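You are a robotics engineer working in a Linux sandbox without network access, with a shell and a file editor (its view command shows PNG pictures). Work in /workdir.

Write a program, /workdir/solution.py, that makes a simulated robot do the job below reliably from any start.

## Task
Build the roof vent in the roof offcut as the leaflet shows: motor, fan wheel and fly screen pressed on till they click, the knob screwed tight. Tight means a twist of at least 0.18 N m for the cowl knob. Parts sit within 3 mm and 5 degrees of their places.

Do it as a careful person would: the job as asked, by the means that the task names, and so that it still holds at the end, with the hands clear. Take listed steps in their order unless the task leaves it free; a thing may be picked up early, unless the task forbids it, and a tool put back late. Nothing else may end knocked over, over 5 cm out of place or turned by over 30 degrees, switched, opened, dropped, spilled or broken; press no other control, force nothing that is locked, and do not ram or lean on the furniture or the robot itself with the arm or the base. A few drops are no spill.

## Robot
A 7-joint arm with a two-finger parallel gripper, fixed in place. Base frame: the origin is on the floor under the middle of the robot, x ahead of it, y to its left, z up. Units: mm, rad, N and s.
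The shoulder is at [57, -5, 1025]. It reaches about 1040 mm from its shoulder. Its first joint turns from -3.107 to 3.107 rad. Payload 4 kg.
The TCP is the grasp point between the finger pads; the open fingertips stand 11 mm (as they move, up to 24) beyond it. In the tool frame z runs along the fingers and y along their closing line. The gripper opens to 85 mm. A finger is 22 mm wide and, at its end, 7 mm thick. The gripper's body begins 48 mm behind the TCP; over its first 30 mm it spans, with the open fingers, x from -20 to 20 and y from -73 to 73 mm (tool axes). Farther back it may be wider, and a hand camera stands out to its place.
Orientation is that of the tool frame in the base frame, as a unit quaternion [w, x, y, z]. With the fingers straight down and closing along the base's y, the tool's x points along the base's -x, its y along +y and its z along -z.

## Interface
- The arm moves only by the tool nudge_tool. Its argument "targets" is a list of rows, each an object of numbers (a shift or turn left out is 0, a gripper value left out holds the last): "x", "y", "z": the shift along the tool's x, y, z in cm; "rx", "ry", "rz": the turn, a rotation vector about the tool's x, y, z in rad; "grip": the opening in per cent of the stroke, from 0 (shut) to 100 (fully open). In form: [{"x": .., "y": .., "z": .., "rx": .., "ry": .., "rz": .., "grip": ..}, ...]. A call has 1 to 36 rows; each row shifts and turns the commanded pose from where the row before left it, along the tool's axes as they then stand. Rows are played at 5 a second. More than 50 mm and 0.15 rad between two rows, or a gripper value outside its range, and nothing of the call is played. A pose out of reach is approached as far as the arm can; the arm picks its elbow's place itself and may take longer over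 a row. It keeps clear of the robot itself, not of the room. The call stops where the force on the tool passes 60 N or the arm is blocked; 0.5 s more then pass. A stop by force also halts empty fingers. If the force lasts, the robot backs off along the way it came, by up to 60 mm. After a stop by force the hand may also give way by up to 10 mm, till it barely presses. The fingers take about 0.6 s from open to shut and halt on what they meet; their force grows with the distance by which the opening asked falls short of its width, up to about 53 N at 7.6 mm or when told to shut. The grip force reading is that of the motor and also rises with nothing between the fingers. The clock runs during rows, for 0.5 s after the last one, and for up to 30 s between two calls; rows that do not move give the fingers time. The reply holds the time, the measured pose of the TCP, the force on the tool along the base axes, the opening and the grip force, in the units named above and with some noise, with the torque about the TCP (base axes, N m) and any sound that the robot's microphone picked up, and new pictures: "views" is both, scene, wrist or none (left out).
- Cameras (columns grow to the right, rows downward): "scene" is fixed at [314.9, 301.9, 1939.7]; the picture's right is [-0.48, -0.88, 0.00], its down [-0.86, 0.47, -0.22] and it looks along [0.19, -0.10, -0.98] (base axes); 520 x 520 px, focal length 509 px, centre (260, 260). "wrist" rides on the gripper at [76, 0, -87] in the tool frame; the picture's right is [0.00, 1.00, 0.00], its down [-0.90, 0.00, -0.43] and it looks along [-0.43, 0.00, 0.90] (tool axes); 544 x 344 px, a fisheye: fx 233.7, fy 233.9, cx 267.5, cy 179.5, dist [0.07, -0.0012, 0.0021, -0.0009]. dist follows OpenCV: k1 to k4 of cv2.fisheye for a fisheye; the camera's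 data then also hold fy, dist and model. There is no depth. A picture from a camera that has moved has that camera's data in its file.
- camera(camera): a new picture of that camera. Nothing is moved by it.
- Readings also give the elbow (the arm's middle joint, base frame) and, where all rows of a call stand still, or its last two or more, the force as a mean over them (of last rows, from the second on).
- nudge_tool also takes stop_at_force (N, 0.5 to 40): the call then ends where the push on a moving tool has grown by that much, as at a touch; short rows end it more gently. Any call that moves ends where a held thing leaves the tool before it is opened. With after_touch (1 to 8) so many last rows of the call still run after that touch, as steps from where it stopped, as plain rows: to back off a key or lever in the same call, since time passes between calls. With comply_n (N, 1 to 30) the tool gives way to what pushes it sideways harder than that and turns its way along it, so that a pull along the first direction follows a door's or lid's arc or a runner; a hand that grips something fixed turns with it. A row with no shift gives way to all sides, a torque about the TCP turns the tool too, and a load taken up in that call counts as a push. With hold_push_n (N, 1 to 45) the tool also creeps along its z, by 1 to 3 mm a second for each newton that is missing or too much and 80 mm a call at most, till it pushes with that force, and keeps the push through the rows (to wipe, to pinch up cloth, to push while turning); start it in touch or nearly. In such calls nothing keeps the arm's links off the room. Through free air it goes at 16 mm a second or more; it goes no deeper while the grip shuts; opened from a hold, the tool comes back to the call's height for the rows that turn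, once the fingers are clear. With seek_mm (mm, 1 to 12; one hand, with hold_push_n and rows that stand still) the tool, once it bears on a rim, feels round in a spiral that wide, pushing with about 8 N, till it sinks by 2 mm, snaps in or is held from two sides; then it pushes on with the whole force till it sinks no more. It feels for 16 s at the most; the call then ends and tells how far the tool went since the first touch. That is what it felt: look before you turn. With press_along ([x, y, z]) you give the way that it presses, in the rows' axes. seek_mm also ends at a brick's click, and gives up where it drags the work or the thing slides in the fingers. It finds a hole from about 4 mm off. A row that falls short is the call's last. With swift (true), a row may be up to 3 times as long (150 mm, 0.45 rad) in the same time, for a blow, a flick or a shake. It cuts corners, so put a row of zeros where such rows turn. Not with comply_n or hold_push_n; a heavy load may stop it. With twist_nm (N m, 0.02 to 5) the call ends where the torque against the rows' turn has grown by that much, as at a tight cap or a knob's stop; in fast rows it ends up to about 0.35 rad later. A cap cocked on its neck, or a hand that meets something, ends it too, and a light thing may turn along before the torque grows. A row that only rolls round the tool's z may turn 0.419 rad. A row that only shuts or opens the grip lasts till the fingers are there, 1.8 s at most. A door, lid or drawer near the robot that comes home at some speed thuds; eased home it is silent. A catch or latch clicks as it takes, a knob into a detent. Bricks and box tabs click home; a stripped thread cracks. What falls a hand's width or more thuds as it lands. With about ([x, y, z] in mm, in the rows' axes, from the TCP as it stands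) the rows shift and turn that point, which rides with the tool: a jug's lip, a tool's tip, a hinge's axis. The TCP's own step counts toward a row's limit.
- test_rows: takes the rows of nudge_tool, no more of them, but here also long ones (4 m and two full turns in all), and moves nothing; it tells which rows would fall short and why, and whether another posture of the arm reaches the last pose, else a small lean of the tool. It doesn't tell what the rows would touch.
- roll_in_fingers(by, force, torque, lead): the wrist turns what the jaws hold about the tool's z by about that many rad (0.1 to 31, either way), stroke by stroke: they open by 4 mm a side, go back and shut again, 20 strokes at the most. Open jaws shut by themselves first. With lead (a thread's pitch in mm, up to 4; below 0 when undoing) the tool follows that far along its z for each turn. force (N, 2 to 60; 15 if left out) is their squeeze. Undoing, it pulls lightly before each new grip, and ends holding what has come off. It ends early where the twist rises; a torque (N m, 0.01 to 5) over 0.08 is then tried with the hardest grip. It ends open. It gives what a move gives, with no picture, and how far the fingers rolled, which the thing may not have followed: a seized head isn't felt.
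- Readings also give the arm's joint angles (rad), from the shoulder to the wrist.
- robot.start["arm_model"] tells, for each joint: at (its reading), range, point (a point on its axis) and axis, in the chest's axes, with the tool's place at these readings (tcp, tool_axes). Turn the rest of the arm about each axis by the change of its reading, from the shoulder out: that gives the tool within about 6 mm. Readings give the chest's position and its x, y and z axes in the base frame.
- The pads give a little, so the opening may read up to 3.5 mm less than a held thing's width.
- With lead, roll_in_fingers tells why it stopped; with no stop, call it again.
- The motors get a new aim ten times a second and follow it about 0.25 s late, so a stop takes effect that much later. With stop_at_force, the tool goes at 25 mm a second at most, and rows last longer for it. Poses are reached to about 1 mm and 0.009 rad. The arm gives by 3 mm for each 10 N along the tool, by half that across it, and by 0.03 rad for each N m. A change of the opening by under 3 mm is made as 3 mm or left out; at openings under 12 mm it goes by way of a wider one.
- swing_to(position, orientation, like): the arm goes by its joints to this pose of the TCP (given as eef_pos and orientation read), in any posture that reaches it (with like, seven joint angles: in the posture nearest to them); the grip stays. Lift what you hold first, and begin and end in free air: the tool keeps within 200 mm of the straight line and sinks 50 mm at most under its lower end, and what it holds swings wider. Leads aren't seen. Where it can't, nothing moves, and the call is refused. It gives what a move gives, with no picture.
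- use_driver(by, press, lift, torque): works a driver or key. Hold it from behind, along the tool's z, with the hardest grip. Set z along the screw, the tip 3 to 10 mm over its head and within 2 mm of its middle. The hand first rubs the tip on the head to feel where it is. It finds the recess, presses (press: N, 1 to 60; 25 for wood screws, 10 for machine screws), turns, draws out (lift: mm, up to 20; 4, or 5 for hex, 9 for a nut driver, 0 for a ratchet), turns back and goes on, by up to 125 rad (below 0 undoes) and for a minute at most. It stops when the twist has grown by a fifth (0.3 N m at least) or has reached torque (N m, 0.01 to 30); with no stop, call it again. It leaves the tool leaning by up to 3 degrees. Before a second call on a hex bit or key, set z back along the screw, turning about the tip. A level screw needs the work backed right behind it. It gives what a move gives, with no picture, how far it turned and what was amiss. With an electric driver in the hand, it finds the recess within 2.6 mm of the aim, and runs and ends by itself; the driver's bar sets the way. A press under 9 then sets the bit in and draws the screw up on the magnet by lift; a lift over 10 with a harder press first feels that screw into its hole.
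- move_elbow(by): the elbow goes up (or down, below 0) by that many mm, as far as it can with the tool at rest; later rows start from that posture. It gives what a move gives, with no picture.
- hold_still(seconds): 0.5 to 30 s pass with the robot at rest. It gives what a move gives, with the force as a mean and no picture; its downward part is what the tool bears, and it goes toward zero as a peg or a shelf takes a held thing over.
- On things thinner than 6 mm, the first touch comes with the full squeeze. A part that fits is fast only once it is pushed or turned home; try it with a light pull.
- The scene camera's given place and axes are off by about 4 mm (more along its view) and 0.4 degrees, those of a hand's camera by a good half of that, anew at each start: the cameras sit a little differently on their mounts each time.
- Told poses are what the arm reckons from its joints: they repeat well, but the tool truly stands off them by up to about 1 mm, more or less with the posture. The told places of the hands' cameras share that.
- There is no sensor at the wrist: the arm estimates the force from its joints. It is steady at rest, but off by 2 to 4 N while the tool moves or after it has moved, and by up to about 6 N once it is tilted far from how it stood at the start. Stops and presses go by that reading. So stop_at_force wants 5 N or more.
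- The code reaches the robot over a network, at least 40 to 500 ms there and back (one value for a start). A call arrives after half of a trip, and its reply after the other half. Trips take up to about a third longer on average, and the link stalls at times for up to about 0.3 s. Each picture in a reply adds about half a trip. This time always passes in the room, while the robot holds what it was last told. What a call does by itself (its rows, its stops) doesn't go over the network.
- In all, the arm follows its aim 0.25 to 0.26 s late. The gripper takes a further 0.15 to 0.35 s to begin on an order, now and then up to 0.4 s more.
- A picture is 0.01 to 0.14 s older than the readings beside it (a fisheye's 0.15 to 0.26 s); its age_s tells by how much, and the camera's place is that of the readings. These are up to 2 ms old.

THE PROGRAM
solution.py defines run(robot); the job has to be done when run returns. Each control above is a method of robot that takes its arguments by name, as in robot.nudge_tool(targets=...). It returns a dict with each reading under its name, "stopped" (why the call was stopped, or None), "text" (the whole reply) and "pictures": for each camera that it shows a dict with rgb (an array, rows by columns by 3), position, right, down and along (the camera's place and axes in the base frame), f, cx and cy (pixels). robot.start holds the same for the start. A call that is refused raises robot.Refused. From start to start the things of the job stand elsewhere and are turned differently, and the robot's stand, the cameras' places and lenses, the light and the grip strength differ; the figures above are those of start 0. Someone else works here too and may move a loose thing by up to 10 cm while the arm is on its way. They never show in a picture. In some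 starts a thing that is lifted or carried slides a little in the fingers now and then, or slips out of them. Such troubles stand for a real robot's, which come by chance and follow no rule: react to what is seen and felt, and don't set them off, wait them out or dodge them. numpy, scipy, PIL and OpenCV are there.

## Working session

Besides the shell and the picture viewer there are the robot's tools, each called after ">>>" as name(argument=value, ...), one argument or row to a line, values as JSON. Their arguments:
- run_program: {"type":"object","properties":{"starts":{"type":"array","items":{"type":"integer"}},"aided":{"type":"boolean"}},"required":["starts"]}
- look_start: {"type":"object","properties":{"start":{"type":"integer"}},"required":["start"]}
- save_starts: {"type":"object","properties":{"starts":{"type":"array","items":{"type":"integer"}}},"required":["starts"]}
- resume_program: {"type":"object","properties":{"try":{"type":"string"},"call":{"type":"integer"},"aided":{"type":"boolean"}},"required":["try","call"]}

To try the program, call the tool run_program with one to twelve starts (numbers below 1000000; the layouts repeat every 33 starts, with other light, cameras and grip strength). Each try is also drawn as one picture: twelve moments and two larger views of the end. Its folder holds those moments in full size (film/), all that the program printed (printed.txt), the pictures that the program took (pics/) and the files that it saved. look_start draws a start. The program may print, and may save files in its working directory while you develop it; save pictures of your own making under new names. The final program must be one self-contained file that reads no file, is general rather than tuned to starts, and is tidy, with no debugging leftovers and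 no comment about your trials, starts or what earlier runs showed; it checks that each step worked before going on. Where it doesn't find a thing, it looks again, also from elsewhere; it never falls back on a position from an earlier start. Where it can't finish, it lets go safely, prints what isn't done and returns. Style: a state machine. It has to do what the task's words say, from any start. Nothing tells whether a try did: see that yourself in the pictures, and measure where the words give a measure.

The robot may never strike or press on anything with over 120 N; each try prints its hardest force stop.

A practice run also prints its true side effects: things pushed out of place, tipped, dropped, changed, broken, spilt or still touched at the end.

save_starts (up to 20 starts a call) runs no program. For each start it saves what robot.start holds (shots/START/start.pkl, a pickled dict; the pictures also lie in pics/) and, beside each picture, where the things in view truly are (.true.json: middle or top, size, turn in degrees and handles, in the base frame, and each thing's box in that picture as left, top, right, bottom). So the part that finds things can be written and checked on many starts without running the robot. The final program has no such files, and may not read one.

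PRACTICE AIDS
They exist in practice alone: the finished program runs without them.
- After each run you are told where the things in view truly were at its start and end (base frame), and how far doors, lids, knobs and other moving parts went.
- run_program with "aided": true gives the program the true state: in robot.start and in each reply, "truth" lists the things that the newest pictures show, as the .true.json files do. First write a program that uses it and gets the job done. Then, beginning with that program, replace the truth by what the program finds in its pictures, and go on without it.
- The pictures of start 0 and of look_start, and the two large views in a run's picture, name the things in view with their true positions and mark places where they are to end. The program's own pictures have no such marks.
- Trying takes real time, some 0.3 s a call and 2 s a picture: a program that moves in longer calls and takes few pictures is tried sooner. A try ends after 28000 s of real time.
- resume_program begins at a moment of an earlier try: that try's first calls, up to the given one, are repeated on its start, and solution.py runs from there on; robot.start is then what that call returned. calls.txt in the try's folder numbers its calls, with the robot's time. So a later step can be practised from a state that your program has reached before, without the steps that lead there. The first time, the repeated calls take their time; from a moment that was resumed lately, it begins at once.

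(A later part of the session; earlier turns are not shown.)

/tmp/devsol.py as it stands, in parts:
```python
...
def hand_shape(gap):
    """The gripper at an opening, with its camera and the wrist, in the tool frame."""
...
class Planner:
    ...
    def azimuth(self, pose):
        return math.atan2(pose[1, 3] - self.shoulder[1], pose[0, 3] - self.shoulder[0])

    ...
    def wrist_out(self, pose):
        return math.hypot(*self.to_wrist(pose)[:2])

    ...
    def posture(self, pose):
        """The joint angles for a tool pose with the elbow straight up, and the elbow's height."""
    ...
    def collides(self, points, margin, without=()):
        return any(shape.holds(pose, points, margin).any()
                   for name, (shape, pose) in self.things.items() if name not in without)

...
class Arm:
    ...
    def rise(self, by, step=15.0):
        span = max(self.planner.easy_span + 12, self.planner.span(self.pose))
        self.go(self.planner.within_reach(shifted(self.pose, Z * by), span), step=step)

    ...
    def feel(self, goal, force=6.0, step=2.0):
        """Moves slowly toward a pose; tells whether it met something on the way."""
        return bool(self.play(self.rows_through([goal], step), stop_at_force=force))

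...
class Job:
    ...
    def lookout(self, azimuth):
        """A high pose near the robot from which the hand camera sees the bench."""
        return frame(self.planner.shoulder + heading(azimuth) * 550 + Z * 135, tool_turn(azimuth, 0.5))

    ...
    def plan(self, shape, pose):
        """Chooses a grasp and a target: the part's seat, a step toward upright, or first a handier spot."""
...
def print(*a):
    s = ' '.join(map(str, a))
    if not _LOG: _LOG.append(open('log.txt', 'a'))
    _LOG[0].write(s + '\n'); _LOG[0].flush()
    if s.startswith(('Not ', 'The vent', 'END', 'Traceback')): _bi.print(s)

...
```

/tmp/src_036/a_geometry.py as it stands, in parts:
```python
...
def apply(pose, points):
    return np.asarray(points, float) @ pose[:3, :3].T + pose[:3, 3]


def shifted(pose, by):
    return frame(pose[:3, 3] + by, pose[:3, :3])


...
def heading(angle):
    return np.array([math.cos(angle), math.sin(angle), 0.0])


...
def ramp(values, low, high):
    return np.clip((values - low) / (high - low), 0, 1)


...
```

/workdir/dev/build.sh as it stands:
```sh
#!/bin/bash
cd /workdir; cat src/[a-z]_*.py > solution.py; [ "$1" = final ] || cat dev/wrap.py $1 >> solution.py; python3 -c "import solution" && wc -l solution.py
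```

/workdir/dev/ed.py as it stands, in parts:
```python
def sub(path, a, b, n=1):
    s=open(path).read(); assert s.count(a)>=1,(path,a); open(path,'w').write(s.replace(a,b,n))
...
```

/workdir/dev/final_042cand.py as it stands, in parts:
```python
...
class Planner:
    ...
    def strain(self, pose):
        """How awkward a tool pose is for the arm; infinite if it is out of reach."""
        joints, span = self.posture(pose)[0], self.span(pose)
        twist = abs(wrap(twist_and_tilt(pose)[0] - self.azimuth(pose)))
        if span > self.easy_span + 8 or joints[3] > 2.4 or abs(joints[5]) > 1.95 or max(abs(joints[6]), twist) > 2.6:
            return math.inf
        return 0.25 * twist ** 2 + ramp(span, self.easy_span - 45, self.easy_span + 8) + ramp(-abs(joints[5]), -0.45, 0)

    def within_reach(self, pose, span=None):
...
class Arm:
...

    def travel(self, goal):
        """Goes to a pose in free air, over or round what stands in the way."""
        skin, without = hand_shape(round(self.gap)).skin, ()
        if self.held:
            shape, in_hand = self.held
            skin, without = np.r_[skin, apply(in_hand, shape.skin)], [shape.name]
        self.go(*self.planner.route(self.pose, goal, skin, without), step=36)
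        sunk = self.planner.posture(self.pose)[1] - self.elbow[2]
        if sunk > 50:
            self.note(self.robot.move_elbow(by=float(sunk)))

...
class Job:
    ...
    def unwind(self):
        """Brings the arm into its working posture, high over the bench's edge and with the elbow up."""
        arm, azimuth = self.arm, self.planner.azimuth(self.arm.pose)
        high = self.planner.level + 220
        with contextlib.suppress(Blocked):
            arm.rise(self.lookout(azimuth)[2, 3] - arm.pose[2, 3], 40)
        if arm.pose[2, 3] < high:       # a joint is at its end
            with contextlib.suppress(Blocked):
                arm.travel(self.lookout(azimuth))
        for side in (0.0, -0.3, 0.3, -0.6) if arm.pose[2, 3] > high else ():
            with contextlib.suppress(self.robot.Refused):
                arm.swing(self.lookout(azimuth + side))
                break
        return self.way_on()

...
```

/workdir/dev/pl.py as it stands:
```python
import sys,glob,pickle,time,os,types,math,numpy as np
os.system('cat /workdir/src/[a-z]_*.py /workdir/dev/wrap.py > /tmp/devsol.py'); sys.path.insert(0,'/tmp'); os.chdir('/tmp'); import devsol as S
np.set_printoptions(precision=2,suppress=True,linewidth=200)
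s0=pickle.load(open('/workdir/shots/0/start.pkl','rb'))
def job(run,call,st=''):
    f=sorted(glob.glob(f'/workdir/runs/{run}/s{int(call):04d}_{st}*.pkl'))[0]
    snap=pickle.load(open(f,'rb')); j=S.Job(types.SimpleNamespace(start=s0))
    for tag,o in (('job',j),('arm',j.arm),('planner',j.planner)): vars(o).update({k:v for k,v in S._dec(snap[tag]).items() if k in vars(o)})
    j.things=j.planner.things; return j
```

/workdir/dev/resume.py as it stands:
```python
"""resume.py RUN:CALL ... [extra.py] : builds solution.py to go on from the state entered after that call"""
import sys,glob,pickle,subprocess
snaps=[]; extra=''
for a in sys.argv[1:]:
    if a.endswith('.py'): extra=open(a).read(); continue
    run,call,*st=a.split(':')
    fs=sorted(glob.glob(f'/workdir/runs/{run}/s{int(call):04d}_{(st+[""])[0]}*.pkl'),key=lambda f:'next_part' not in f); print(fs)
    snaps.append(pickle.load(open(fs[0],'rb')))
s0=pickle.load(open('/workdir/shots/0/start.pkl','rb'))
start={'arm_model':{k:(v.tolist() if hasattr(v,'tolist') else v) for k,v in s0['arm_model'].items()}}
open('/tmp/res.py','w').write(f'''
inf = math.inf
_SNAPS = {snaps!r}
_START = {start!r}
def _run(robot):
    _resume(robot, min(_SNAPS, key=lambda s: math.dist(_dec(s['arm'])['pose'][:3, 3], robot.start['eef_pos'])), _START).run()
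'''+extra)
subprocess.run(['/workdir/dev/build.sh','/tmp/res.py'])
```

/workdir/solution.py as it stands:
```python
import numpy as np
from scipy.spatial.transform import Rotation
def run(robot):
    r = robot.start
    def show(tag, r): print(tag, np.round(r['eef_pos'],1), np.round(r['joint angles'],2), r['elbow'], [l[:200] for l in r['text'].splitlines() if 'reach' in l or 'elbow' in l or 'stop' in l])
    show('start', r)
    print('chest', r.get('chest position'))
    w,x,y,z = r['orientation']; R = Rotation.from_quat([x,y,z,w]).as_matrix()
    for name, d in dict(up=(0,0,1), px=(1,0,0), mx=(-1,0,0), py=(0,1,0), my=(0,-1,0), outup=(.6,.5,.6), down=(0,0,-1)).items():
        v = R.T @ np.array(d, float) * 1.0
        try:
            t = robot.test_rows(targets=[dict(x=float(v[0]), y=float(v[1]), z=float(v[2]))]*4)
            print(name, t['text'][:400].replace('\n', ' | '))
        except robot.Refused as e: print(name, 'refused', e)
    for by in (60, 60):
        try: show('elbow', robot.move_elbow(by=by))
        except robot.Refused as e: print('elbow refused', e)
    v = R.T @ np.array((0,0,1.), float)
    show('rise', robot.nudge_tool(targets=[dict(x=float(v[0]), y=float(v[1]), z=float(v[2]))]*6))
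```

>>> resume_program(
  try="042_start244",
  call=317,
)

```text
start 244: the program ran to its end; ended at 586 s after 10 calls; force stops 0; side effects: none; picture: runs/043_start244/film.png
truly, at the start (base frame, mm): square seal middle [399.0, 450.0, 854.0], turned -91.0 degrees; vent body middle [589.0, 631.0, 876.0], turned 32.0 degrees; vent cowl middle [574.0, -2.0, 870.0], turned 156.0 degrees; fan motor middle [387.0, 135.0, 864.0], turned -14.0 degrees; fan wheel middle [382.0, 258.0, 861.0], turned -82.0 degrees; fly screen middle [370.0, 16.0, 886.0], turned -85.0 degrees; cowl knob middle [347.0, -145.0, 859.0], turned -87.0 degrees; roof offcut middle [565.0, 250.0, 870.0], turned -90.0 degrees
truly, at the end (base frame, mm): square seal middle [566.0, 250.0, 894.0], turned 180.0 degrees; vent body middle [566.0, 250.0, 908.0], turned 0.0 degrees; vent cowl middle [566.0, 250.0, 967.0], turned 179.0 degrees; fly screen middle [566.0, 250.0, 962.0], turned -63.0 degrees; cowl knob middle [383.0, 260.0, 859.0], turned 25.0 degrees; roof offcut middle [565.0, 250.0, 870.0], turned -90.0 degrees; vent leaflet middle [799.0, 250.0, 983.0], turned -90.0 degrees
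start [373.2 272.7 915.9] [ 1.92  0.62  0.96  2.11  0.48  0.59 -1.87] [-18.1, 236.0, 1365.1] ['elbow: [-18.1, 236.0, 1365.1]', "out of reach, approached as far as the arm can: row 1 (row 1: the arm would meet the robot's body; short by 13.0 mm and 0.0 rad)"]
chest [-0.1, -0.1, 1024.8]
up would fall short: row 1, 2, 3, 4 (row 1: the arm would meet the robot's body; short by 10.0 mm and 0.0 rad; another posture of the arm reaches the last pose)
px every row is in reach
mx would fall short: row 1, 2, 3, 4 (row 1: the arm would meet the robot's body; short by 10.0 mm and 0.0 rad; another posture of the arm reaches the last pose)
py every row is in reach
my would fall short: row 1, 2, 3, 4 (row 1: the arm would meet the robot's body; short by 9.0 mm and 0.0 rad; another posture of the arm reaches the last pose)
outup every row is in reach
down every row is in reach
elbow [373.2 272.7 915.9] [ 1.92  0.62  0.96  2.11  0.48  0.59 -1.87] [-18.1, 236.0, 1365.1] ['elbow: [-18.1, 236.0, 1365.1]', 'out of reach, approached as far as the arm can: row 1']
elbow [373.2 272.7 915.9] [ 1.92  0.62  0.96  2.11  0.48  0.59 -1.87] [-18.1, 236.0, 1365.1] ['elbow: [-18.1, 236.0, 1365.1]', 'out of reach, approached as far as the arm can: row 1']
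rise [373.2 272.7 915.9] [ 1.92  0.62  0.96  2.11  0.48  0.59 -1.87] [-18.1, 236.0, 1365.1] ['elbow: [-18.1, 236.0, 1365.1]', "out of reach, approached as far as the arm can: row 1 (row 1: the arm would meet the robot's body; short by 10.0 mm and 0.0 rad)"]
```

```bash
cd /workdir && cat dev/ed.py && python3 - <<'EOF'
exec(open('/workdir/dev/ed.py').read())
sub(A, '''    def travel(self, goal):
''', '''    def climb(self, height):
        """Rises to a height; where the arm would meet the robot's body, it edges outward on the way."""
        for _ in range(5):
            with contextlib.suppress(Blocked):
                return self.rise(height - self.pose[2, 3], 40)
            slant = shifted(self.pose, (heading(self.planner.azimuth(self.pose)) + Z) * 30)
            if self.planner.collides(apply(slant, hand_shape(round(self.gap)).skin), 5) or self.feel(slant, 9, 5):
                return None

    def travel(self, goal):
''')
sub(J, '''        with contextlib.suppress(Blocked):
            arm.rise(self.lookout(azimuth)[2, 3] - arm.pose[2, 3], 40)
        if arm.pose[2, 3] < high:''', '''        arm.climb(self.lookout(azimuth)[2, 3])
        if arm.pose[2, 3] < high:''')
sub(P, '''        return 0.25 * twist ** 2 + ramp(span, self.easy_span - 45, self.easy_span + 8) + ramp(-abs(joints[5]), -0.45, 0)
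''', '''        stretched, cramped = ramp(span, self.easy_span - 45, self.easy_span + 8), ramp(-self.wrist_out(pose), -420, -320)
        return 0.25 * twist ** 2 + stretched + cramped + ramp(-abs(joints[5]), -0.45, 0)
''')
EOF
awk 'length>120' src/*.py; grep -n "def ramp" -A3 src/a_geometry.py; python3 dev/resume.py 042_start244:317:unwind; python3 - <<'EOF'
exec(open('/workdir/dev/pl.py').read())
for run,call in (('042_start244',277),('042_start244',297),('041_start243',405),('041_start247',353)):
    try: j=job(run,call)
    except Exception as e: print(run,call,e); continue
    sh,pose=j.things[j.name]; pl=j.plan(sh,pose)
    if pl:
        g,t=pl; print(run,call,[ (round(j.planner.wrist_out(p@g)), j.planner.posture(p@g)[0]) for p in (pose,t)], t[:3,3])
EOF
```

```text
def sub(path, a, b, n=1):
    s=open(path).read(); assert s.count(a)>=1,(path,a); open(path,'w').write(s.replace(a,b,n))
def method(path, name, text, indent='    '):
    """replace a def (up to the next def/class/comment line of same or lower indent)"""
    import re
    s=open(path).read(); i=s.index(f'\n{indent}def {name}(')+1
    m=re.search(r'\n\n+(?=( {0,%d})(def |class |# --|@))'%len(indent), s[i:]); j=i+m.start() if m else len(s.rstrip('\n'))
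    open(path,'w').write(s[:i]+text.strip('\n')+s[j:])
G,M,V,P,A,J=['/workdir/src/'+n for n in ('a_geometry.py','b_models.py','c_vision.py','d_planning.py','e_arm.py','f_job.py')]
        stretched, cramped = ramp(span, self.easy_span - 45, self.easy_span + 8), ramp(-self.wrist_out(pose), -420, -320)
79:def ramp(values, low, high):
80-    return np.clip((values - low) / (high - low), 0, 1)
81-
82-
1931 solution.py
['/workdir/runs/042_start244/s0317_unwind.pkl']
042_start244 277 [(517, array([-0.21,  0.79,  0.  ,  1.59, -0.57,  1.39,  2.59])), (588, array([0.99, 0.91, 0.  , 1.28, 0.4 , 1.63, 0.46]))] [381.9  267.67 865.56]
042_start244 297 [(323, array([ 0.08,  0.51,  0.  ,  2.25, -1.28,  0.82, -0.54])), (452, array([ 1.22,  0.69,  0.  ,  1.83,  0.78,  1.16, -2.53]))] [383.24 257.54 849.56]
041_start243 405 [(445, array([-0.29,  0.68,  0.  ,  1.85, -1.57,  0.54,  2.21])), (672, array([-0.73,  1.12,  0.  ,  0.82, -0.73,  1.53, -1.08]))] [ 648.27 -238.85  866.06]
041_start247 353 [(509, array([-0.6 ,  0.78,  0.  ,  1.62, -0.65,  1.32,  2.53])), (565, array([-0.13,  0.87,  0.  ,  1.38,  0.36,  1.59,  0.4 ]))] [ 412.97 -160.48  865.56]
```

```bash
cd /workdir && python3 - <<'EOF'
exec(open('/workdir/dev/ed.py').read())
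sub(P, '''        stretched, cramped = ramp(span, self.easy_span - 45, self.easy_span + 8), ramp(-self.wrist_out(pose), -420, -320)
        return 0.25 * twist ** 2 + stretched + cramped + ramp(-abs(joints[5]), -0.45, 0)
''', '''        stretched = ramp(span, self.easy_span - 45, self.easy_span + 8)
        cramped = ramp(-self.wrist_out(pose), -420, -320)
        return 0.25 * twist ** 2 + stretched + cramped + ramp(-abs(joints[5]), -0.45, 0)
''')
EOF
awk 'length>120' src/*.py; python3 dev/resume.py 042_start244:317:unwind
```

```text
1932 solution.py
['/workdir/runs/042_start244/s0317_unwind.pkl']
```

>>> resume_program(
  try="042_start244",
  call=317,
  aided=true,
)

```text
start 244: the program ran to its end; ended at 871 s after 127 calls; force stops 0; side effects: none; picture: runs/044_start244/film.png
truly, at the start (base frame, mm): square seal middle [399.0, 450.0, 854.0], turned -91.0 degrees; vent body middle [589.0, 631.0, 876.0], turned 32.0 degrees; vent cowl middle [574.0, -2.0, 870.0], turned 156.0 degrees; fan motor middle [387.0, 135.0, 864.0], turned -14.0 degrees; fan wheel middle [382.0, 258.0, 861.0], turned -82.0 degrees; fly screen middle [370.0, 16.0, 886.0], turned -85.0 degrees; cowl knob middle [347.0, -145.0, 859.0], turned -87.0 degrees; roof offcut middle [565.0, 250.0, 870.0], turned -90.0 degrees
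truly, at the end (base frame, mm): square seal middle [565.0, 250.0, 894.0], turned 180.0 degrees; vent body middle [565.0, 250.0, 908.0], turned -1.0 degrees; vent cowl middle [565.0, 249.0, 967.0], turned 178.0 degrees; cowl knob middle [565.0, 250.0, 997.0], turned -26.0 degrees; roof offcut middle [565.0, 250.0, 870.0], turned -90.0 degrees; vent leaflet middle [799.0, 250.0, 983.0], turned -90.0 degrees
The vent is built; the knob took a twist of 0.50 N m.
END t 871.1 calls 444 pictures 10
```

```bash
cd /workdir && head -24 runs/044_start244/log.txt | cut -c1-250; python3 dev/resume.py 041_start244:274 041_start243:405 041_start247:353
```

```text
== unwind cowl knob t0 call 317
      [318] t582 nudge 10  p[373.2, 272.7, 915.9] F[1.0, -1.8, -0.8] gap 68.0 q[1.9, 0.6, 1.0, 2.1, 0.5, 0.6, -1.9]  ["out of reach, approached as far as the arm can: row 1 (row 1: the arm would meet the robot's body; short by 35.0 mm and 0.0 rad)"]
      [319] t584 nudge 9 {'stop_at_force': 9} p[395.5, 292.4, 946.1] F[-0.2, -1.3, -3.7] gap 68.0 q[1.9, 0.6, 1.0, 2.0, 0.4, 0.7, -1.7]  
      [320] t585 nudge 9  p[396.1, 292.6, 947.3] F[1.4, -0.6, -2.3] gap 68.0 q[1.9, 0.6, 1.0, 2.0, 0.4, 0.7, -1.7]  ["out of reach, approached as far as the arm can: row 1 (row 1: the arm would meet the robot's body; short by 34.0 mm and 0.0 rad)"]
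      [321] t588 nudge 9 {'stop_at_force': 9} p[418.5, 312.5, 978.2] F[-0.5, -1.7, -1.5] gap 68.0 q[1.8, 0.6, 1.0, 1.9, 0.4, 0.8, -1.6]  
      [322] t591 nudge 8  p[418.3, 311.2, 1159.6] F[0.9, 0.3, -1.5] gap 68.0 q[1.7, 0.3, 0.7, 1.5, 0.6, 1.3, -1.5]  ['mean force: [1.16, -0.15, -1.0]']
      [323] t596 swing   p[474.8, 360.7, 1160.3] F[0.4, -1.8, -0.7] gap 68.0 q[0.8, 0.2, 0.1, 1.4, -0.0, 1.1, 0.0]  
    cpu 0.0
== locate cowl knob t596 call 323
      [324] t598 nudge 1 g85  p[474.7, 360.7, 1160.2] F[-0.1, -0.7, -0.2] gap 85.3 q[0.8, 0.2, 0.1, 1.4, -0.0, 1.0, 0.0]  ['mean force: [-0.07, -0.8, -0.38]']
      [325] t602 nudge 17  p[383.0, 257.9, 1082.6] F[1.6, 0.0, 0.7] gap 85.3 q[0.8, 0.2, 0.2, 1.5, -0.1, 1.4, -1.1]  ['mean force: [1.38, -0.03, 0.61]']
      [326] picture v001 wrist
      [327] t606 nudge 15  p[382.8, 257.8, 1082.9] F[0.5, -1.7, 0.4] gap 85.3 q[0.7, 0.2, 0.0, 1.5, -0.0, 1.4, 0.0]  ['mean force: [0.57, -1.7, 0.37]']
      [328] picture v002 wrist
      [329] t611 nudge 16  p[382.7, 257.7, 1082.3] F[1.2, 0.2, 0.7] gap 85.3 q[0.6, 0.2, -0.2, 1.5, 0.0, 1.4, 1.2]  ['mean force: [1.05, 0.07, 0.59]']
      [330] picture v003 wrist
FOUND v003 APPROACH c[382.8 258.3 858.8] yaw 0.0 tilt 0.0 | true [383.0, 260.0, 859.0] yaw 25.0 tilt 0 err [-0.2 -1.7 -0.2]
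    cpu 11.8
== approach cowl knob t611 call 330
      [331] t624 nudge 1 g55  p[382.7, 257.7, 1082.3] F[0.9, 0.1, 0.7] gap 55.1 q[0.6, 0.2, -0.2, 1.5, 0.0, 1.4, 1.2]  ['mean force: [0.89, 0.12, 0.68]']
      [332] t629 nudge 19  p[382.4, 258.8, 946.8] F[0.0, -1.9, 0.5] gap 55.1 q[0.7, 0.4, 0.0, 1.8, -0.0, 1.0, 0.0]  ['mean force: [0.34, -1.64, -0.1]']
      [333] picture v004 wrist
    fit cowl knob sup 0.94/47 c[383.2 258.5 858.8] yaw 0.0 tilt 0.0 | true [383.0, 260.0, 859.0] yaw 25.0 tilt 0 err [ 0.2 -1.5 -0.2]
    plan pick [383. 258. 875.] lean 0.00 span 444 q[ 0.7  0.5  0.   1.9 -0.   0.8  0.1]
1932 solution.py
['/workdir/runs/041_start244/s0274_approach.pkl']
['/workdir/runs/041_start243/s0405_approach.pkl']
['/workdir/runs/041_start247/s0353_approach.pkl']
```

>>> resume_program(
  try="041_start243",
  call=405,
  aided=true,
)

```text
start 243: the program ran to its end; ended at 924 s after 116 calls; force stops 0; side effects: none; picture: runs/045_start243/film.png
truly, at the start (base frame, mm): square seal middle [445.0, 429.0, 854.0], turned -86.0 degrees; vent body middle [633.0, 400.0, 876.0], turned -1.0 degrees; vent cowl middle [626.0, -61.0, 870.0], turned -91.0 degrees; fan motor middle [467.0, 223.0, 864.0], turned 110.0 degrees; fan wheel middle [440.0, 87.0, 861.0], turned 75.0 degrees; fly screen middle [414.0, -67.0, 886.0], turned 92.0 degrees; cowl knob middle [652.0, -229.0, 859.0], turned 62.0 degrees; roof offcut middle [615.0, 150.0, 870.0], turned -90.0 degrees
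truly, at the end (base frame, mm): vent body middle [615.0, 150.0, 908.0], turned -1.0 degrees; vent cowl middle [615.0, 150.0, 967.0], turned -69.0 degrees; cowl knob middle [615.0, 150.0, 997.0], turned -16.0 degrees; roof offcut middle [615.0, 150.0, 870.0], turned -90.0 degrees; vent leaflet middle [849.0, 150.0, 983.0], turned -90.0 degrees
The vent is built; the knob took a twist of 0.48 N m.
END t 923.8 calls 521 pictures 17
```

>>> resume_program(
  try="041_start247",
  call=353,
  aided=true,
)

```text
start 247: the program ran to its end; ended at 845 s after 111 calls; force stops 0; side effects: none; picture: runs/046_start247/film.png
truly, at the start (base frame, mm): square seal middle [494.0, 319.0, 854.0], turned 63.0 degrees; vent body middle [695.0, 441.0, 876.0], turned -110.0 degrees; vent cowl middle [638.0, -259.0, 870.0], turned -9.0 degrees; fan motor middle [487.0, -52.0, 864.0], turned 89.0 degrees; fan wheel middle [356.0, 51.0, 861.0], turned -63.0 degrees; fly screen middle [436.0, -342.0, 886.0], turned 67.0 degrees; cowl knob middle [404.0, -166.0, 859.0], turned 165.0 degrees; roof offcut middle [565.0, 100.0, 870.0], turned -90.0 degrees; vent leaflet middle [784.0, 90.0, 983.0], turned -91.0 degrees
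truly, at the end (base frame, mm): vent body middle [565.0, 100.0, 908.0], turned -91.0 degrees; vent cowl middle [566.0, 101.0, 967.0], turned 35.0 degrees; cowl knob middle [565.0, 100.0, 997.0], turned -157.0 degrees; vent leaflet middle [784.0, 90.0, 983.0], turned -91.0 degrees; roof offcut middle [565.0, 100.0, 870.0], turned -90.0 degrees
The vent is built; the knob took a twist of 0.41 N m.
END t 844.8 calls 464 pictures 17
```

```bash
cd /workdir && dev/build.sh final && cp solution.py dev/final_047.py && grep -c "" solution.py && grep -n "open(\|pickle\|truth" solution.py | head
```

```text
1817 solution.py
1817
```

>>> run_program(
  starts=[1036,1037,1038,1039,1040,1041,1042,1043,1044,1045,1046,1047],
)

```text
start 1036: the program ran to its end; ended at 599 s after 337 calls; force stops 0; side effects: none; picture: runs/047_start1036/film.png
truly, at the start (base frame, mm): square seal middle [399.0, 450.0, 854.0], turned -91.0 degrees; vent body middle [589.0, 631.0, 876.0], turned 32.0 degrees; vent cowl middle [574.0, -2.0, 870.0], turned 156.0 degrees; fan motor middle [387.0, 135.0, 864.0], turned -14.0 degrees; fan wheel middle [382.0, 258.0, 861.0], turned -82.0 degrees; fly screen middle [370.0, 16.0, 886.0], turned -85.0 degrees; cowl knob middle [347.0, -145.0, 859.0], turned -87.0 degrees; lining carpet piece middle [602.0, -432.0, 851.0], its own corners [[480.0, -307.0, 854.0], [475.0, -545.0, 851.0], [716.0, -552.0, 852.0], [721.0, -313.0, 851.0]], 100% lying open
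truly, at the end (base frame, mm): vent body middle [565.0, 250.0, 908.0], turned -1.0 degrees; vent cowl middle [565.0, 250.0, 967.0], turned 178.0 degrees; cowl knob middle [565.0, 250.0, 997.0], turned -55.0 degrees; roof offcut middle [565.0, 250.0, 870.0], turned -90.0 degrees; vent leaflet middle [799.0, 250.0, 983.0], turned -90.0 degrees
The vent is built; the knob took a twist of 0.43 N m.

start 1037: the program ran to its end; ended at 521 s after 310 calls; force stops 0; side effects: none; picture: runs/047_start1037/film.png
truly, at the start (base frame, mm): square seal middle [570.0, 393.0, 854.0], turned -178.0 degrees; vent body middle [741.0, 354.0, 876.0], turned -86.0 degrees; vent cowl middle [742.0, -165.0, 870.0], turned -79.0 degrees; fan motor middle [550.0, 32.0, 864.0], turned -144.0 degrees; fan wheel middle [536.0, 217.0, 861.0], turned -95.0 degrees; fly screen middle [566.0, -101.0, 886.0], turned -85.0 degrees; cowl knob middle [577.0, -220.0, 859.0], turned -121.0 degrees
truly, at the end (base frame, mm): vent body middle [715.0, 100.0, 908.0], turned -91.0 degrees; vent cowl middle [715.0, 100.0, 967.0], turned -58.0 degrees; cowl knob middle [715.0, 100.0, 997.0], turned -85.0 degrees; roof offcut middle [715.0, 100.0, 870.0], turned -90.0 degrees; vent leaflet middle [949.0, 100.0, 983.0], turned -90.0 degrees
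The vent is built; the knob took a twist of 0.35 N m.

start 1038: the program ran to its end; ended at 682 s after 346 calls; force stops 0; side effects: none; picture: runs/047_start1038/film.png
truly, at the start (base frame, mm): square seal middle [557.0, 445.0, 854.0], turned -39.0 degrees; vent body middle [772.0, 469.0, 876.0], turned -3.0 degrees; vent cowl middle [750.0, -100.0, 870.0], turned -90.0 degrees; fan motor middle [504.0, 131.0, 864.0], turned -169.0 degrees; fan wheel middle [531.0, 263.0, 861.0], turned 164.0 degrees; fly screen middle [580.0, -57.0, 886.0], turned -4.0 degrees; cowl knob middle [688.0, -246.0, 859.0], turned 61.0 degrees; roof offcut middle [715.0, 150.0, 870.0], turned -90.0 degrees
truly, at the end (base frame, mm): vent body middle [715.0, 150.0, 908.0], turned -1.0 degrees; vent cowl middle [715.0, 150.0, 967.0], turned -67.0 degrees; cowl knob middle [715.0, 150.0, 997.0], turned 63.0 degrees; roof offcut middle [715.0, 150.0, 870.0], turned -90.0 degrees; vent leaflet middle [949.0, 150.0, 983.0], turned -90.0 degrees
The vent is built; the knob took a twist of 0.50 N m.

start 1039: the program ran to its end; ended at 749 s after 392 calls; force stops 0; side effects: none; picture: runs/047_start1039/film.png
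truly, at the start (base frame, mm): square seal middle [494.0, 319.0, 854.0], turned 63.0 degrees; vent body middle [695.0, 441.0, 876.0], turned -110.0 degrees; vent cowl middle [638.0, -259.0, 870.0], turned -9.0 degrees; fan motor middle [487.0, -52.0, 864.0], turned 89.0 degrees; fan wheel middle [356.0, 51.0, 861.0], turned -63.0 degrees; fly screen middle [436.0, -342.0, 886.0], turned 67.0 degrees; cowl knob middle [404.0, -166.0, 859.0], turned 165.0 degrees; roof offcut middle [565.0, 100.0, 870.0], turned -90.0 degrees
truly, at the end (base frame, mm): vent body middle [565.0, 100.0, 908.0], turned 179.0 degrees; vent cowl middle [566.0, 100.0, 967.0], turned 38.0 degrees; cowl knob middle [565.0, 100.0, 997.0], turned -178.0 degrees; vent leaflet middle [784.0, 90.0, 983.0], turned -91.0 degrees; roof offcut middle [565.0, 100.0, 870.0], turned -90.0 degrees
vent body: it is not where it was
fan motor: it slipped out of the fingers
vent cowl: it slipped out of the fingers
The vent is built; the knob took a twist of 0.41 N m.

start 1040: the program ran to its end; ended at 648 s after 354 calls; force stops 0; side effects: none; picture: runs/047_start1040/film.png
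truly, at the start (base frame, mm): square seal middle [394.0, 529.0, 854.0], turned 92.0 degrees; vent body middle [584.0, 584.0, 876.0], turned -53.0 degrees; vent cowl middle [553.0, 7.0, 870.0], turned -85.0 degrees; fan motor middle [400.0, 225.0, 864.0], turned 42.0 degrees; fan wheel middle [365.0, 331.0, 861.0], turned 27.0 degrees; fly screen middle [374.0, 36.0, 886.0], turned -89.0 degrees; cowl knob middle [391.0, 160.0, 859.0], turned 41.0 degrees; roof offcut middle [565.0, 300.0, 870.0], turned -90.0 degrees
truly, at the end (base frame, mm): vent body middle [566.0, 300.0, 908.0], turned 0.0 degrees; vent cowl middle [566.0, 299.0, 967.0], turned -63.0 degrees; cowl knob middle [566.0, 300.0, 997.0], turned 34.0 degrees; roof offcut middle [565.0, 300.0, 870.0], turned -90.0 degrees; vent leaflet middle [799.0, 300.0, 983.0], turned -90.0 degrees
vent body: it is not where it was
The vent is built; the knob took a twist of 0.37 N m.

start 1041: the program ran to its end; ended at 828 s after 283 calls; force stops 0; side effects: swatch was pushed out of place; picture: runs/047_start1041/film.png
truly, at the start (base frame, mm): square seal middle [565.0, 423.0, 854.0], turned -1.0 degrees; vent body middle [785.0, 478.0, 876.0], turned -18.0 degrees; vent cowl middle [741.0, -188.0, 870.0], turned -176.0 degrees; fan motor middle [499.0, 37.0, 864.0], turned -178.0 degrees; fan wheel middle [477.0, 179.0, 861.0], turned -4.0 degrees; fly screen middle [550.0, -72.0, 886.0], turned 89.0 degrees; cowl knob middle [510.0, -179.0, 859.0], turned -117.0 degrees; roof offcut middle [665.0, 150.0, 870.0], turned -90.0 degrees
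truly, at the end (base frame, mm): square seal middle [565.0, 423.0, 854.0], turned -1.0 degrees; vent body middle [785.0, 478.0, 876.0], turned -18.0 degrees; vent cowl middle [741.0, -188.0, 870.0], turned -176.0 degrees; fan motor middle [499.0, 37.0, 864.0], turned -178.0 degrees; fan wheel middle [477.0, 179.0, 861.0], turned -4.0 degrees; fly screen middle [550.0, -72.0, 886.0], turned 89.0 degrees; cowl knob middle [510.0, -179.0, 859.0], turned -117.0 degrees
square seal: it is not where it was
square seal: it was not seen for certain
square seal: it was not seen for certain
square seal: it was not seen for certain
square seal: it was not seen for certain
square seal: it was not seen for certain
square seal: it was not seen for certain
square seal: it was not seen for certain
square seal: it was not seen for certain
square seal: it was not seen for certain
square seal: it was not seen for certain
square seal: it was not seen for certain
square seal: it was not seen for certain
square seal: it was not seen for certain
square seal: it was not seen for certain
square seal: it was not seen for certain
Not done (it was not seen for certain): square seal, vent body, fan motor, fan wheel, fly screen, vent cowl, cowl knob

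start 1042: the program ran to its end; ended at 571 s after 323 calls; force stops 0; side effects: none; picture: runs/047_start1042/film.png
truly, at the start (base frame, mm): square seal middle [419.0, 392.0, 854.0], turned 56.0 degrees; vent body middle [609.0, 374.0, 876.0], turned -177.0 degrees; vent cowl middle [591.0, -193.0, 870.0], turned -90.0 degrees; fan motor middle [371.0, 18.0, 864.0], turned 53.0 degrees; fan wheel middle [376.0, 196.0, 861.0], turned -81.0 degrees; fly screen middle [411.0, -124.0, 886.0], turned -87.0 degrees; cowl knob middle [417.0, -279.0, 859.0], turned 60.0 degrees; roof offcut middle [565.0, 100.0, 870.0], turned -90.0 degrees
truly, at the end (base frame, mm): vent body middle [565.0, 100.0, 908.0], turned 179.0 degrees; vent cowl middle [565.0, 100.0, 967.0], turned -68.0 degrees; cowl knob middle [565.0, 100.0, 997.0], turned 91.0 degrees; roof offcut middle [565.0, 100.0, 870.0], turned -90.0 degrees; vent leaflet middle [797.0, 92.0, 983.0], turned -90.0 degrees
The vent is built; the knob took a twist of 0.44 N m.

start 1043: the program ran to its end; ended at 591 s after 314 calls; force stops 0; side effects: none; picture: runs/047_start1043/film.png
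truly, at the start (base frame, mm): square seal middle [450.0, 496.0, 854.0], turned 170.0 degrees; vent body middle [629.0, 408.0, 876.0], turned -100.0 degrees; vent cowl middle [646.0, -66.0, 870.0], turned 93.0 degrees; fan motor middle [418.0, 237.0, 864.0], turned 45.0 degrees; fan wheel middle [430.0, 76.0, 861.0], turned 83.0 degrees; fly screen middle [432.0, -122.0, 886.0], turned -84.0 degrees; cowl knob middle [656.0, -243.0, 859.0], turned -85.0 degrees; roof offcut middle [615.0, 150.0, 870.0], turned -90.0 degrees
truly, at the end (base frame, mm): vent body middle [616.0, 150.0, 908.0], turned -90.0 degrees; vent cowl middle [616.0, 149.0, 967.0], turned 115.0 degrees; cowl knob middle [616.0, 150.0, 997.0], turned -74.0 degrees; roof offcut middle [615.0, 150.0, 870.0], turned -90.0 degrees; vent leaflet middle [849.0, 150.0, 983.0], turned -90.0 degrees
The vent is built; the knob took a twist of 0.48 N m.

start 1044: the program ran to its end; ended at 654 s after 338 calls; force stops 0; side effects: none; picture: runs/047_start1044/film.png
truly, at the start (base frame, mm): square seal middle [495.0, 494.0, 854.0], turned -120.0 degrees; vent body middle [685.0, 394.0, 876.0], turned 5.0 degrees; vent cowl middle [711.0, -164.0, 870.0], turned -96.0 degrees; fan motor middle [607.0, -28.0, 864.0], turned 99.0 degrees; fan wheel middle [482.0, 257.0, 861.0], turned 80.0 degrees; fly screen middle [500.0, -60.0, 886.0], turned -4.0 degrees; cowl knob middle [508.0, -201.0, 859.0], turned 104.0 degrees; roof offcut middle [665.0, 150.0, 870.0], turned -90.0 degrees
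truly, at the end (base frame, mm): vent body middle [664.0, 151.0, 908.0], turned 0.0 degrees; vent cowl middle [664.0, 151.0, 967.0], turned -70.0 degrees; cowl knob middle [664.0, 151.0, 997.0], turned 118.0 degrees; roof offcut middle [665.0, 150.0, 870.0], turned -90.0 degrees; vent leaflet middle [881.0, 160.0, 983.0], turned -89.0 degrees
vent cowl: it slipped out of the fingers
The vent is built; the knob took a twist of 0.50 N m.

start 1045: the program ran to its end; ended at 708 s after 273 calls; force stops 0; side effects: none; picture: runs/047_start1045/film.png
truly, at the start (base frame, mm): square seal middle [505.0, 483.0, 854.0], turned 126.0 degrees; vent body middle [715.0, 572.0, 876.0], turned -150.0 degrees; vent cowl middle [650.0, -50.0, 870.0], turned -90.0 degrees; fan motor middle [455.0, 106.0, 864.0], turned 107.0 degrees; fan wheel middle [425.0, 248.0, 861.0], turned -146.0 degrees; fly screen middle [449.0, -72.0, 886.0], turned -26.0 degrees; cowl knob middle [490.0, -224.0, 859.0], turned 61.0 degrees; roof offcut middle [615.0, 200.0, 870.0], turned -90.0 degrees; vent leaflet middle [849.0, 200.0, 983.0], turned -90.0 degrees
truly, at the end (base frame, mm): square seal middle [505.0, 483.0, 854.0], turned 126.0 degrees; vent body middle [715.0, 572.0, 876.0], turned -150.0 degrees; vent cowl middle [650.0, -50.0, 870.0], turned -90.0 degrees; fan motor middle [455.0, 106.0, 864.0], turned 107.0 degrees; fan wheel middle [425.0, 248.0, 861.0], turned -146.0 degrees; fly screen middle [449.0, -72.0, 886.0], turned -26.0 degrees; cowl knob middle [490.0, -224.0, 859.0], turned 61.0 degrees
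square seal: no grasp has room and is in reach
square seal: it was not seen for certain
square seal: it was not seen for certain
square seal: it was not seen for certain
square seal: it was not seen for certain
square seal: it was not seen for certain
square seal: it was not seen for certain
square seal: it was not seen for certain
square seal: it was not seen for certain
square seal: it was not seen for certain
square seal: it was not seen for certain
square seal: it was not seen for certain
square seal: it was not seen for certain
square seal: it was not seen for certain
square seal: it was not seen for certain
square seal: it was not seen for certain
Not done (it was not seen for certain): square seal, vent body, fan motor, fan wheel, fly screen, vent cowl, cowl knob

start 1046: the program ran to its end; ended at 569 s after 333 calls; force stops 0; side effects: none; picture: runs/047_start1046/film.png
truly, at the start (base frame, mm): square seal middle [491.0, 398.0, 854.0], turned -27.0 degrees; vent body middle [695.0, 435.0, 876.0], turned 159.0 degrees; vent cowl middle [650.0, -150.0, 870.0], turned -90.0 degrees; fan motor middle [430.0, 9.0, 864.0], turned 13.0 degrees; fan wheel middle [426.0, 152.0, 861.0], turned -48.0 degrees; fly screen middle [639.0, -369.0, 886.0], turned -53.0 degrees; cowl knob middle [469.0, -221.0, 859.0], turned -61.0 degrees
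truly, at the end (base frame, mm): vent body middle [615.0, 100.0, 908.0], turned 89.0 degrees; vent cowl middle [615.0, 99.0, 967.0], turned -68.0 degrees; cowl knob middle [615.0, 100.0, 997.0], turned -24.0 degrees; roof offcut middle [615.0, 100.0, 870.0], turned -90.0 degrees; vent leaflet middle [849.0, 100.0, 983.0], turned -90.0 degrees
fan motor: it slipped out of the fingers
The vent is built; the knob took a twist of 0.41 N m.

start 1047: the program ran to its end; ended at 665 s after 368 calls; force stops 0; side effects: none; picture: runs/047_start1047/film.png
truly, at the start (base frame, mm): square seal middle [437.0, 506.0, 854.0], turned -92.0 degrees; vent body middle [622.0, 525.0, 876.0], turned 109.0 degrees; vent cowl middle [657.0, -156.0, 870.0], turned -93.0 degrees; fan motor middle [527.0, 386.0, 864.0], turned -165.0 degrees; fan wheel middle [483.0, -78.0, 861.0], turned 9.0 degrees; fly screen middle [415.0, 93.0, 886.0], turned 35.0 degrees; cowl knob middle [550.0, 17.0, 859.0], turned 94.0 degrees
truly, at the end (base frame, mm): vent body middle [615.0, 200.0, 908.0], turned 89.0 degrees; vent cowl middle [615.0, 199.0, 967.0], turned -46.0 degrees; cowl knob middle [615.0, 200.0, 997.0], turned 93.0 degrees; roof offcut middle [615.0, 200.0, 870.0], turned -90.0 degrees; vent leaflet middle [840.0, 289.0, 983.0], turned -92.0 degrees
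fly screen: it slipped out of the fingers
vent cowl: it slipped out of the fingers
The vent is built; the knob took a twist of 0.41 N m.
```

View /workdir/runs/047_start1041/film.png

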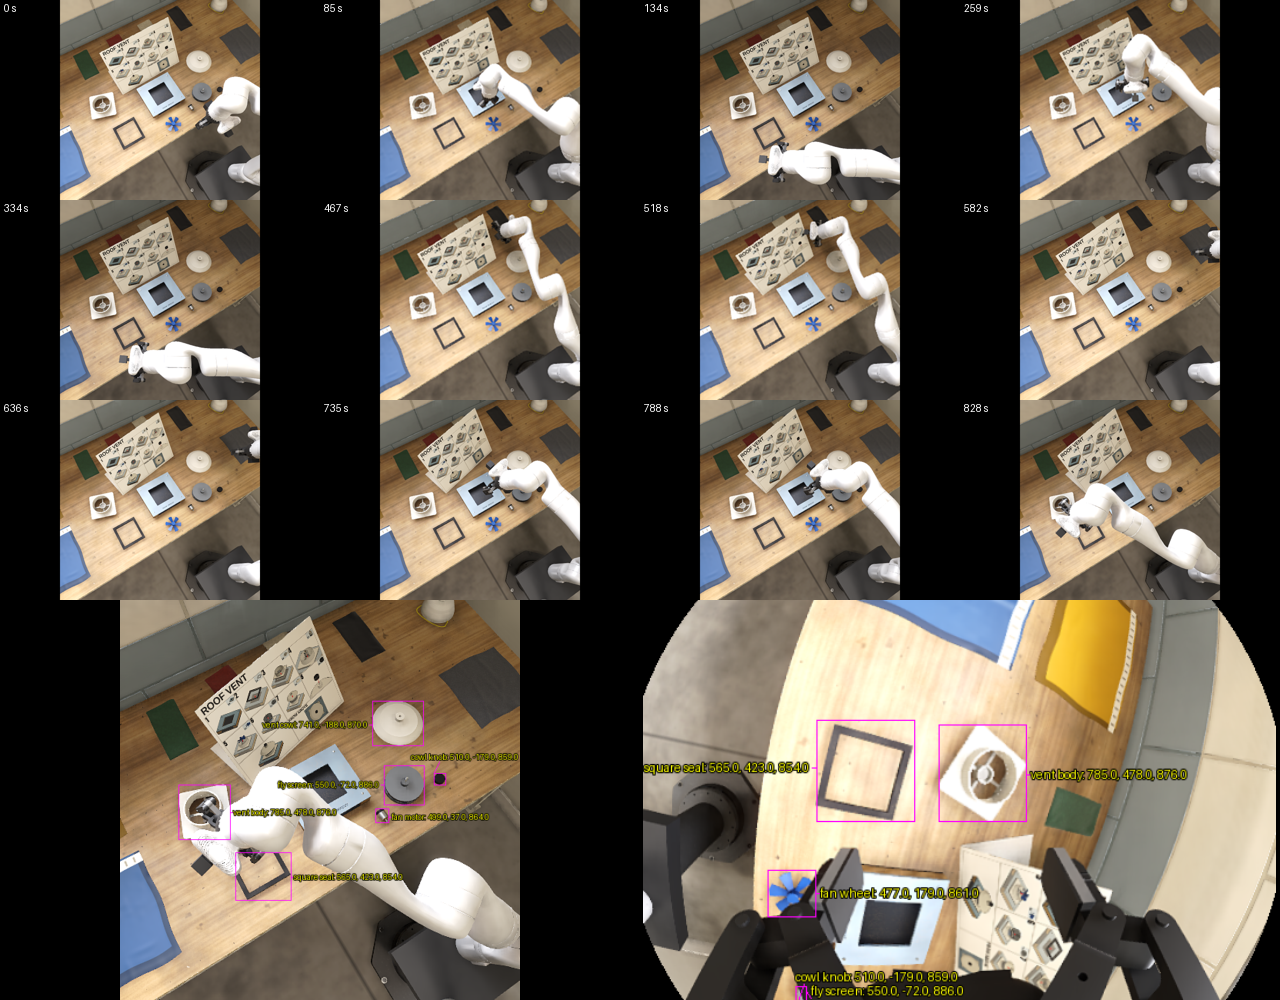

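View /workdir/runs/047_start1045/film.png

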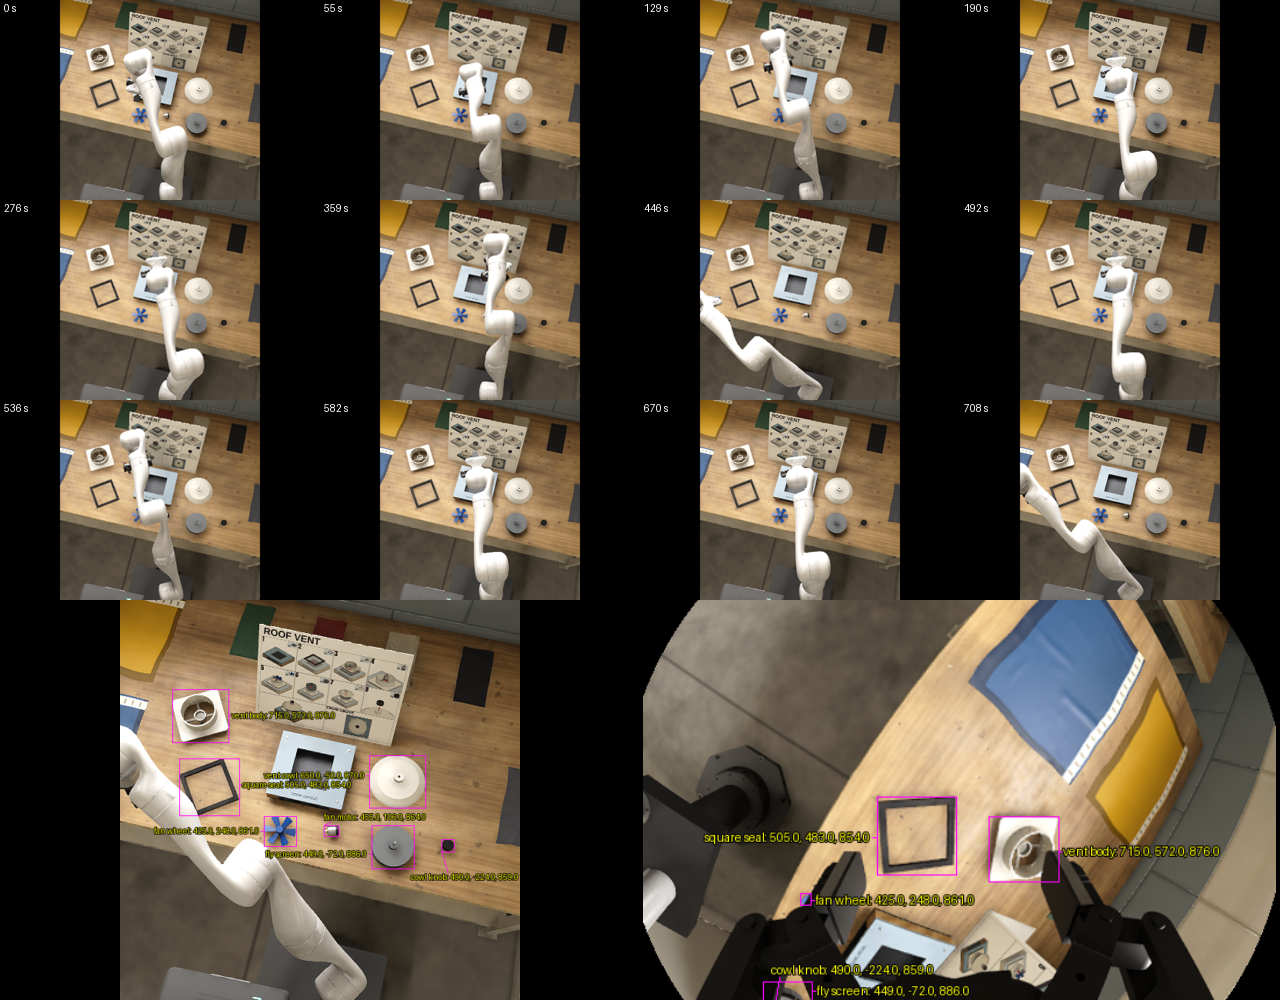

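```bash
cd /workdir && head -45 runs/047_start1041/calls.txt | cut -c1-200; echo; head -45 runs/047_start1045/calls.txt | cut -c1-200; ls runs/047_start1041 runs/047_start1041/pics | head -30
```

```text
1 1.4 s nudge_tool
2 9.3 s swing_to
3 10.3 s nudge_tool
4 15.5 s nudge_tool
5 15.8 s camera
6 16.1 s camera
7 29.6 s nudge_tool
8 29.8 s camera
9 30.2 s camera
10 46.3 s nudge_tool
11 46.6 s camera
12 52.7 s nudge_tool
13 52.9 s camera
14 58.8 s nudge_tool
15 59.0 s camera
16 65.1 s nudge_tool
17 65.3 s camera
18 72.9 s nudge_tool
19 74.7 s nudge_tool
20 76.5 s nudge_tool
21 76.7 s camera
22 79.8 s nudge_tool
23 80.8 s nudge_tool
24 81.7 s nudge_tool
25 83.5 s nudge_tool
26 85.4 s nudge_tool
27 91.1 s nudge_tool
28 91.3 s camera
29 93.8 s nudge_tool
30 97.8 s nudge_tool
31 98.1 s camera
32 102.2 s nudge_tool
33 102.5 s camera
34 106.6 s nudge_tool
35 106.9 s camera
36 114.4 s nudge_tool
37 118.8 s nudge_tool
38 119.0 s camera
39 119.5 s camera
40 124.9 s nudge_tool
41 125.1 s camera
42 125.5 s camera
43 133.7 s nudge_tool
44 134.0 s camera
45 134.4 s camera

1 1.4 s nudge_tool
2 9.5 s swing_to
3 10.3 s nudge_tool
4 14.8 s nudge_tool
5 14.9 s camera
6 15.1 s camera
7 32.0 s nudge_tool
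8 32.2 s camera
9 37.4 s nudge_tool
10 37.5 s camera
11 42.3 s nudge_tool
12 42.4 s camera
13 47.4 s nudge_tool
14 47.5 s camera
15 54.6 s nudge_tool
16 56.8 s nudge_tool
17 58.4 s nudge_tool
18 58.5 s camera
19 61.0 s nudge_tool
20 61.8 s nudge_tool
21 62.6 s nudge_tool
22 64.2 s nudge_tool
23 66.0 s nudge_tool
24 71.6 s nudge_tool
25 71.8 s camera
26 74.0 s nudge_tool
27 77.8 s nudge_tool
28 77.9 s camera
29 81.8 s nudge_tool
30 82.2 s camera
31 86.0 s nudge_tool
32 86.1 s camera
33 92.5 s nudge_tool
34 97.2 s nudge_tool
35 97.3 s camera
36 97.4 s camera
37 102.8 s nudge_tool
38 103.0 s camera
39 103.1 s camera
40 111.4 s nudge_tool
41 111.5 s camera
42 111.7 s camera
43 113.9 s nudge_tool
44 120.1 s nudge_tool
45 120.2 s camera
runs/047_start1041:
calls.txt
film
film.png
pics
printed.txt
solution.py

runs/047_start1041/pics:
000_scene.json
000_scene.png
000_wrist.json
000_wrist.png
007_scene.json
007_scene.png
008_wrist.json
008_wrist.png
011_scene.json
011_scene.png
012_wrist.json
012_wrist.png
015_wrist.json
015_wrist.png
018_wrist.json
018_wrist.png
021_wrist.json
021_wrist.png
024_wrist.json
024_wrist.png
029_wrist.json
```

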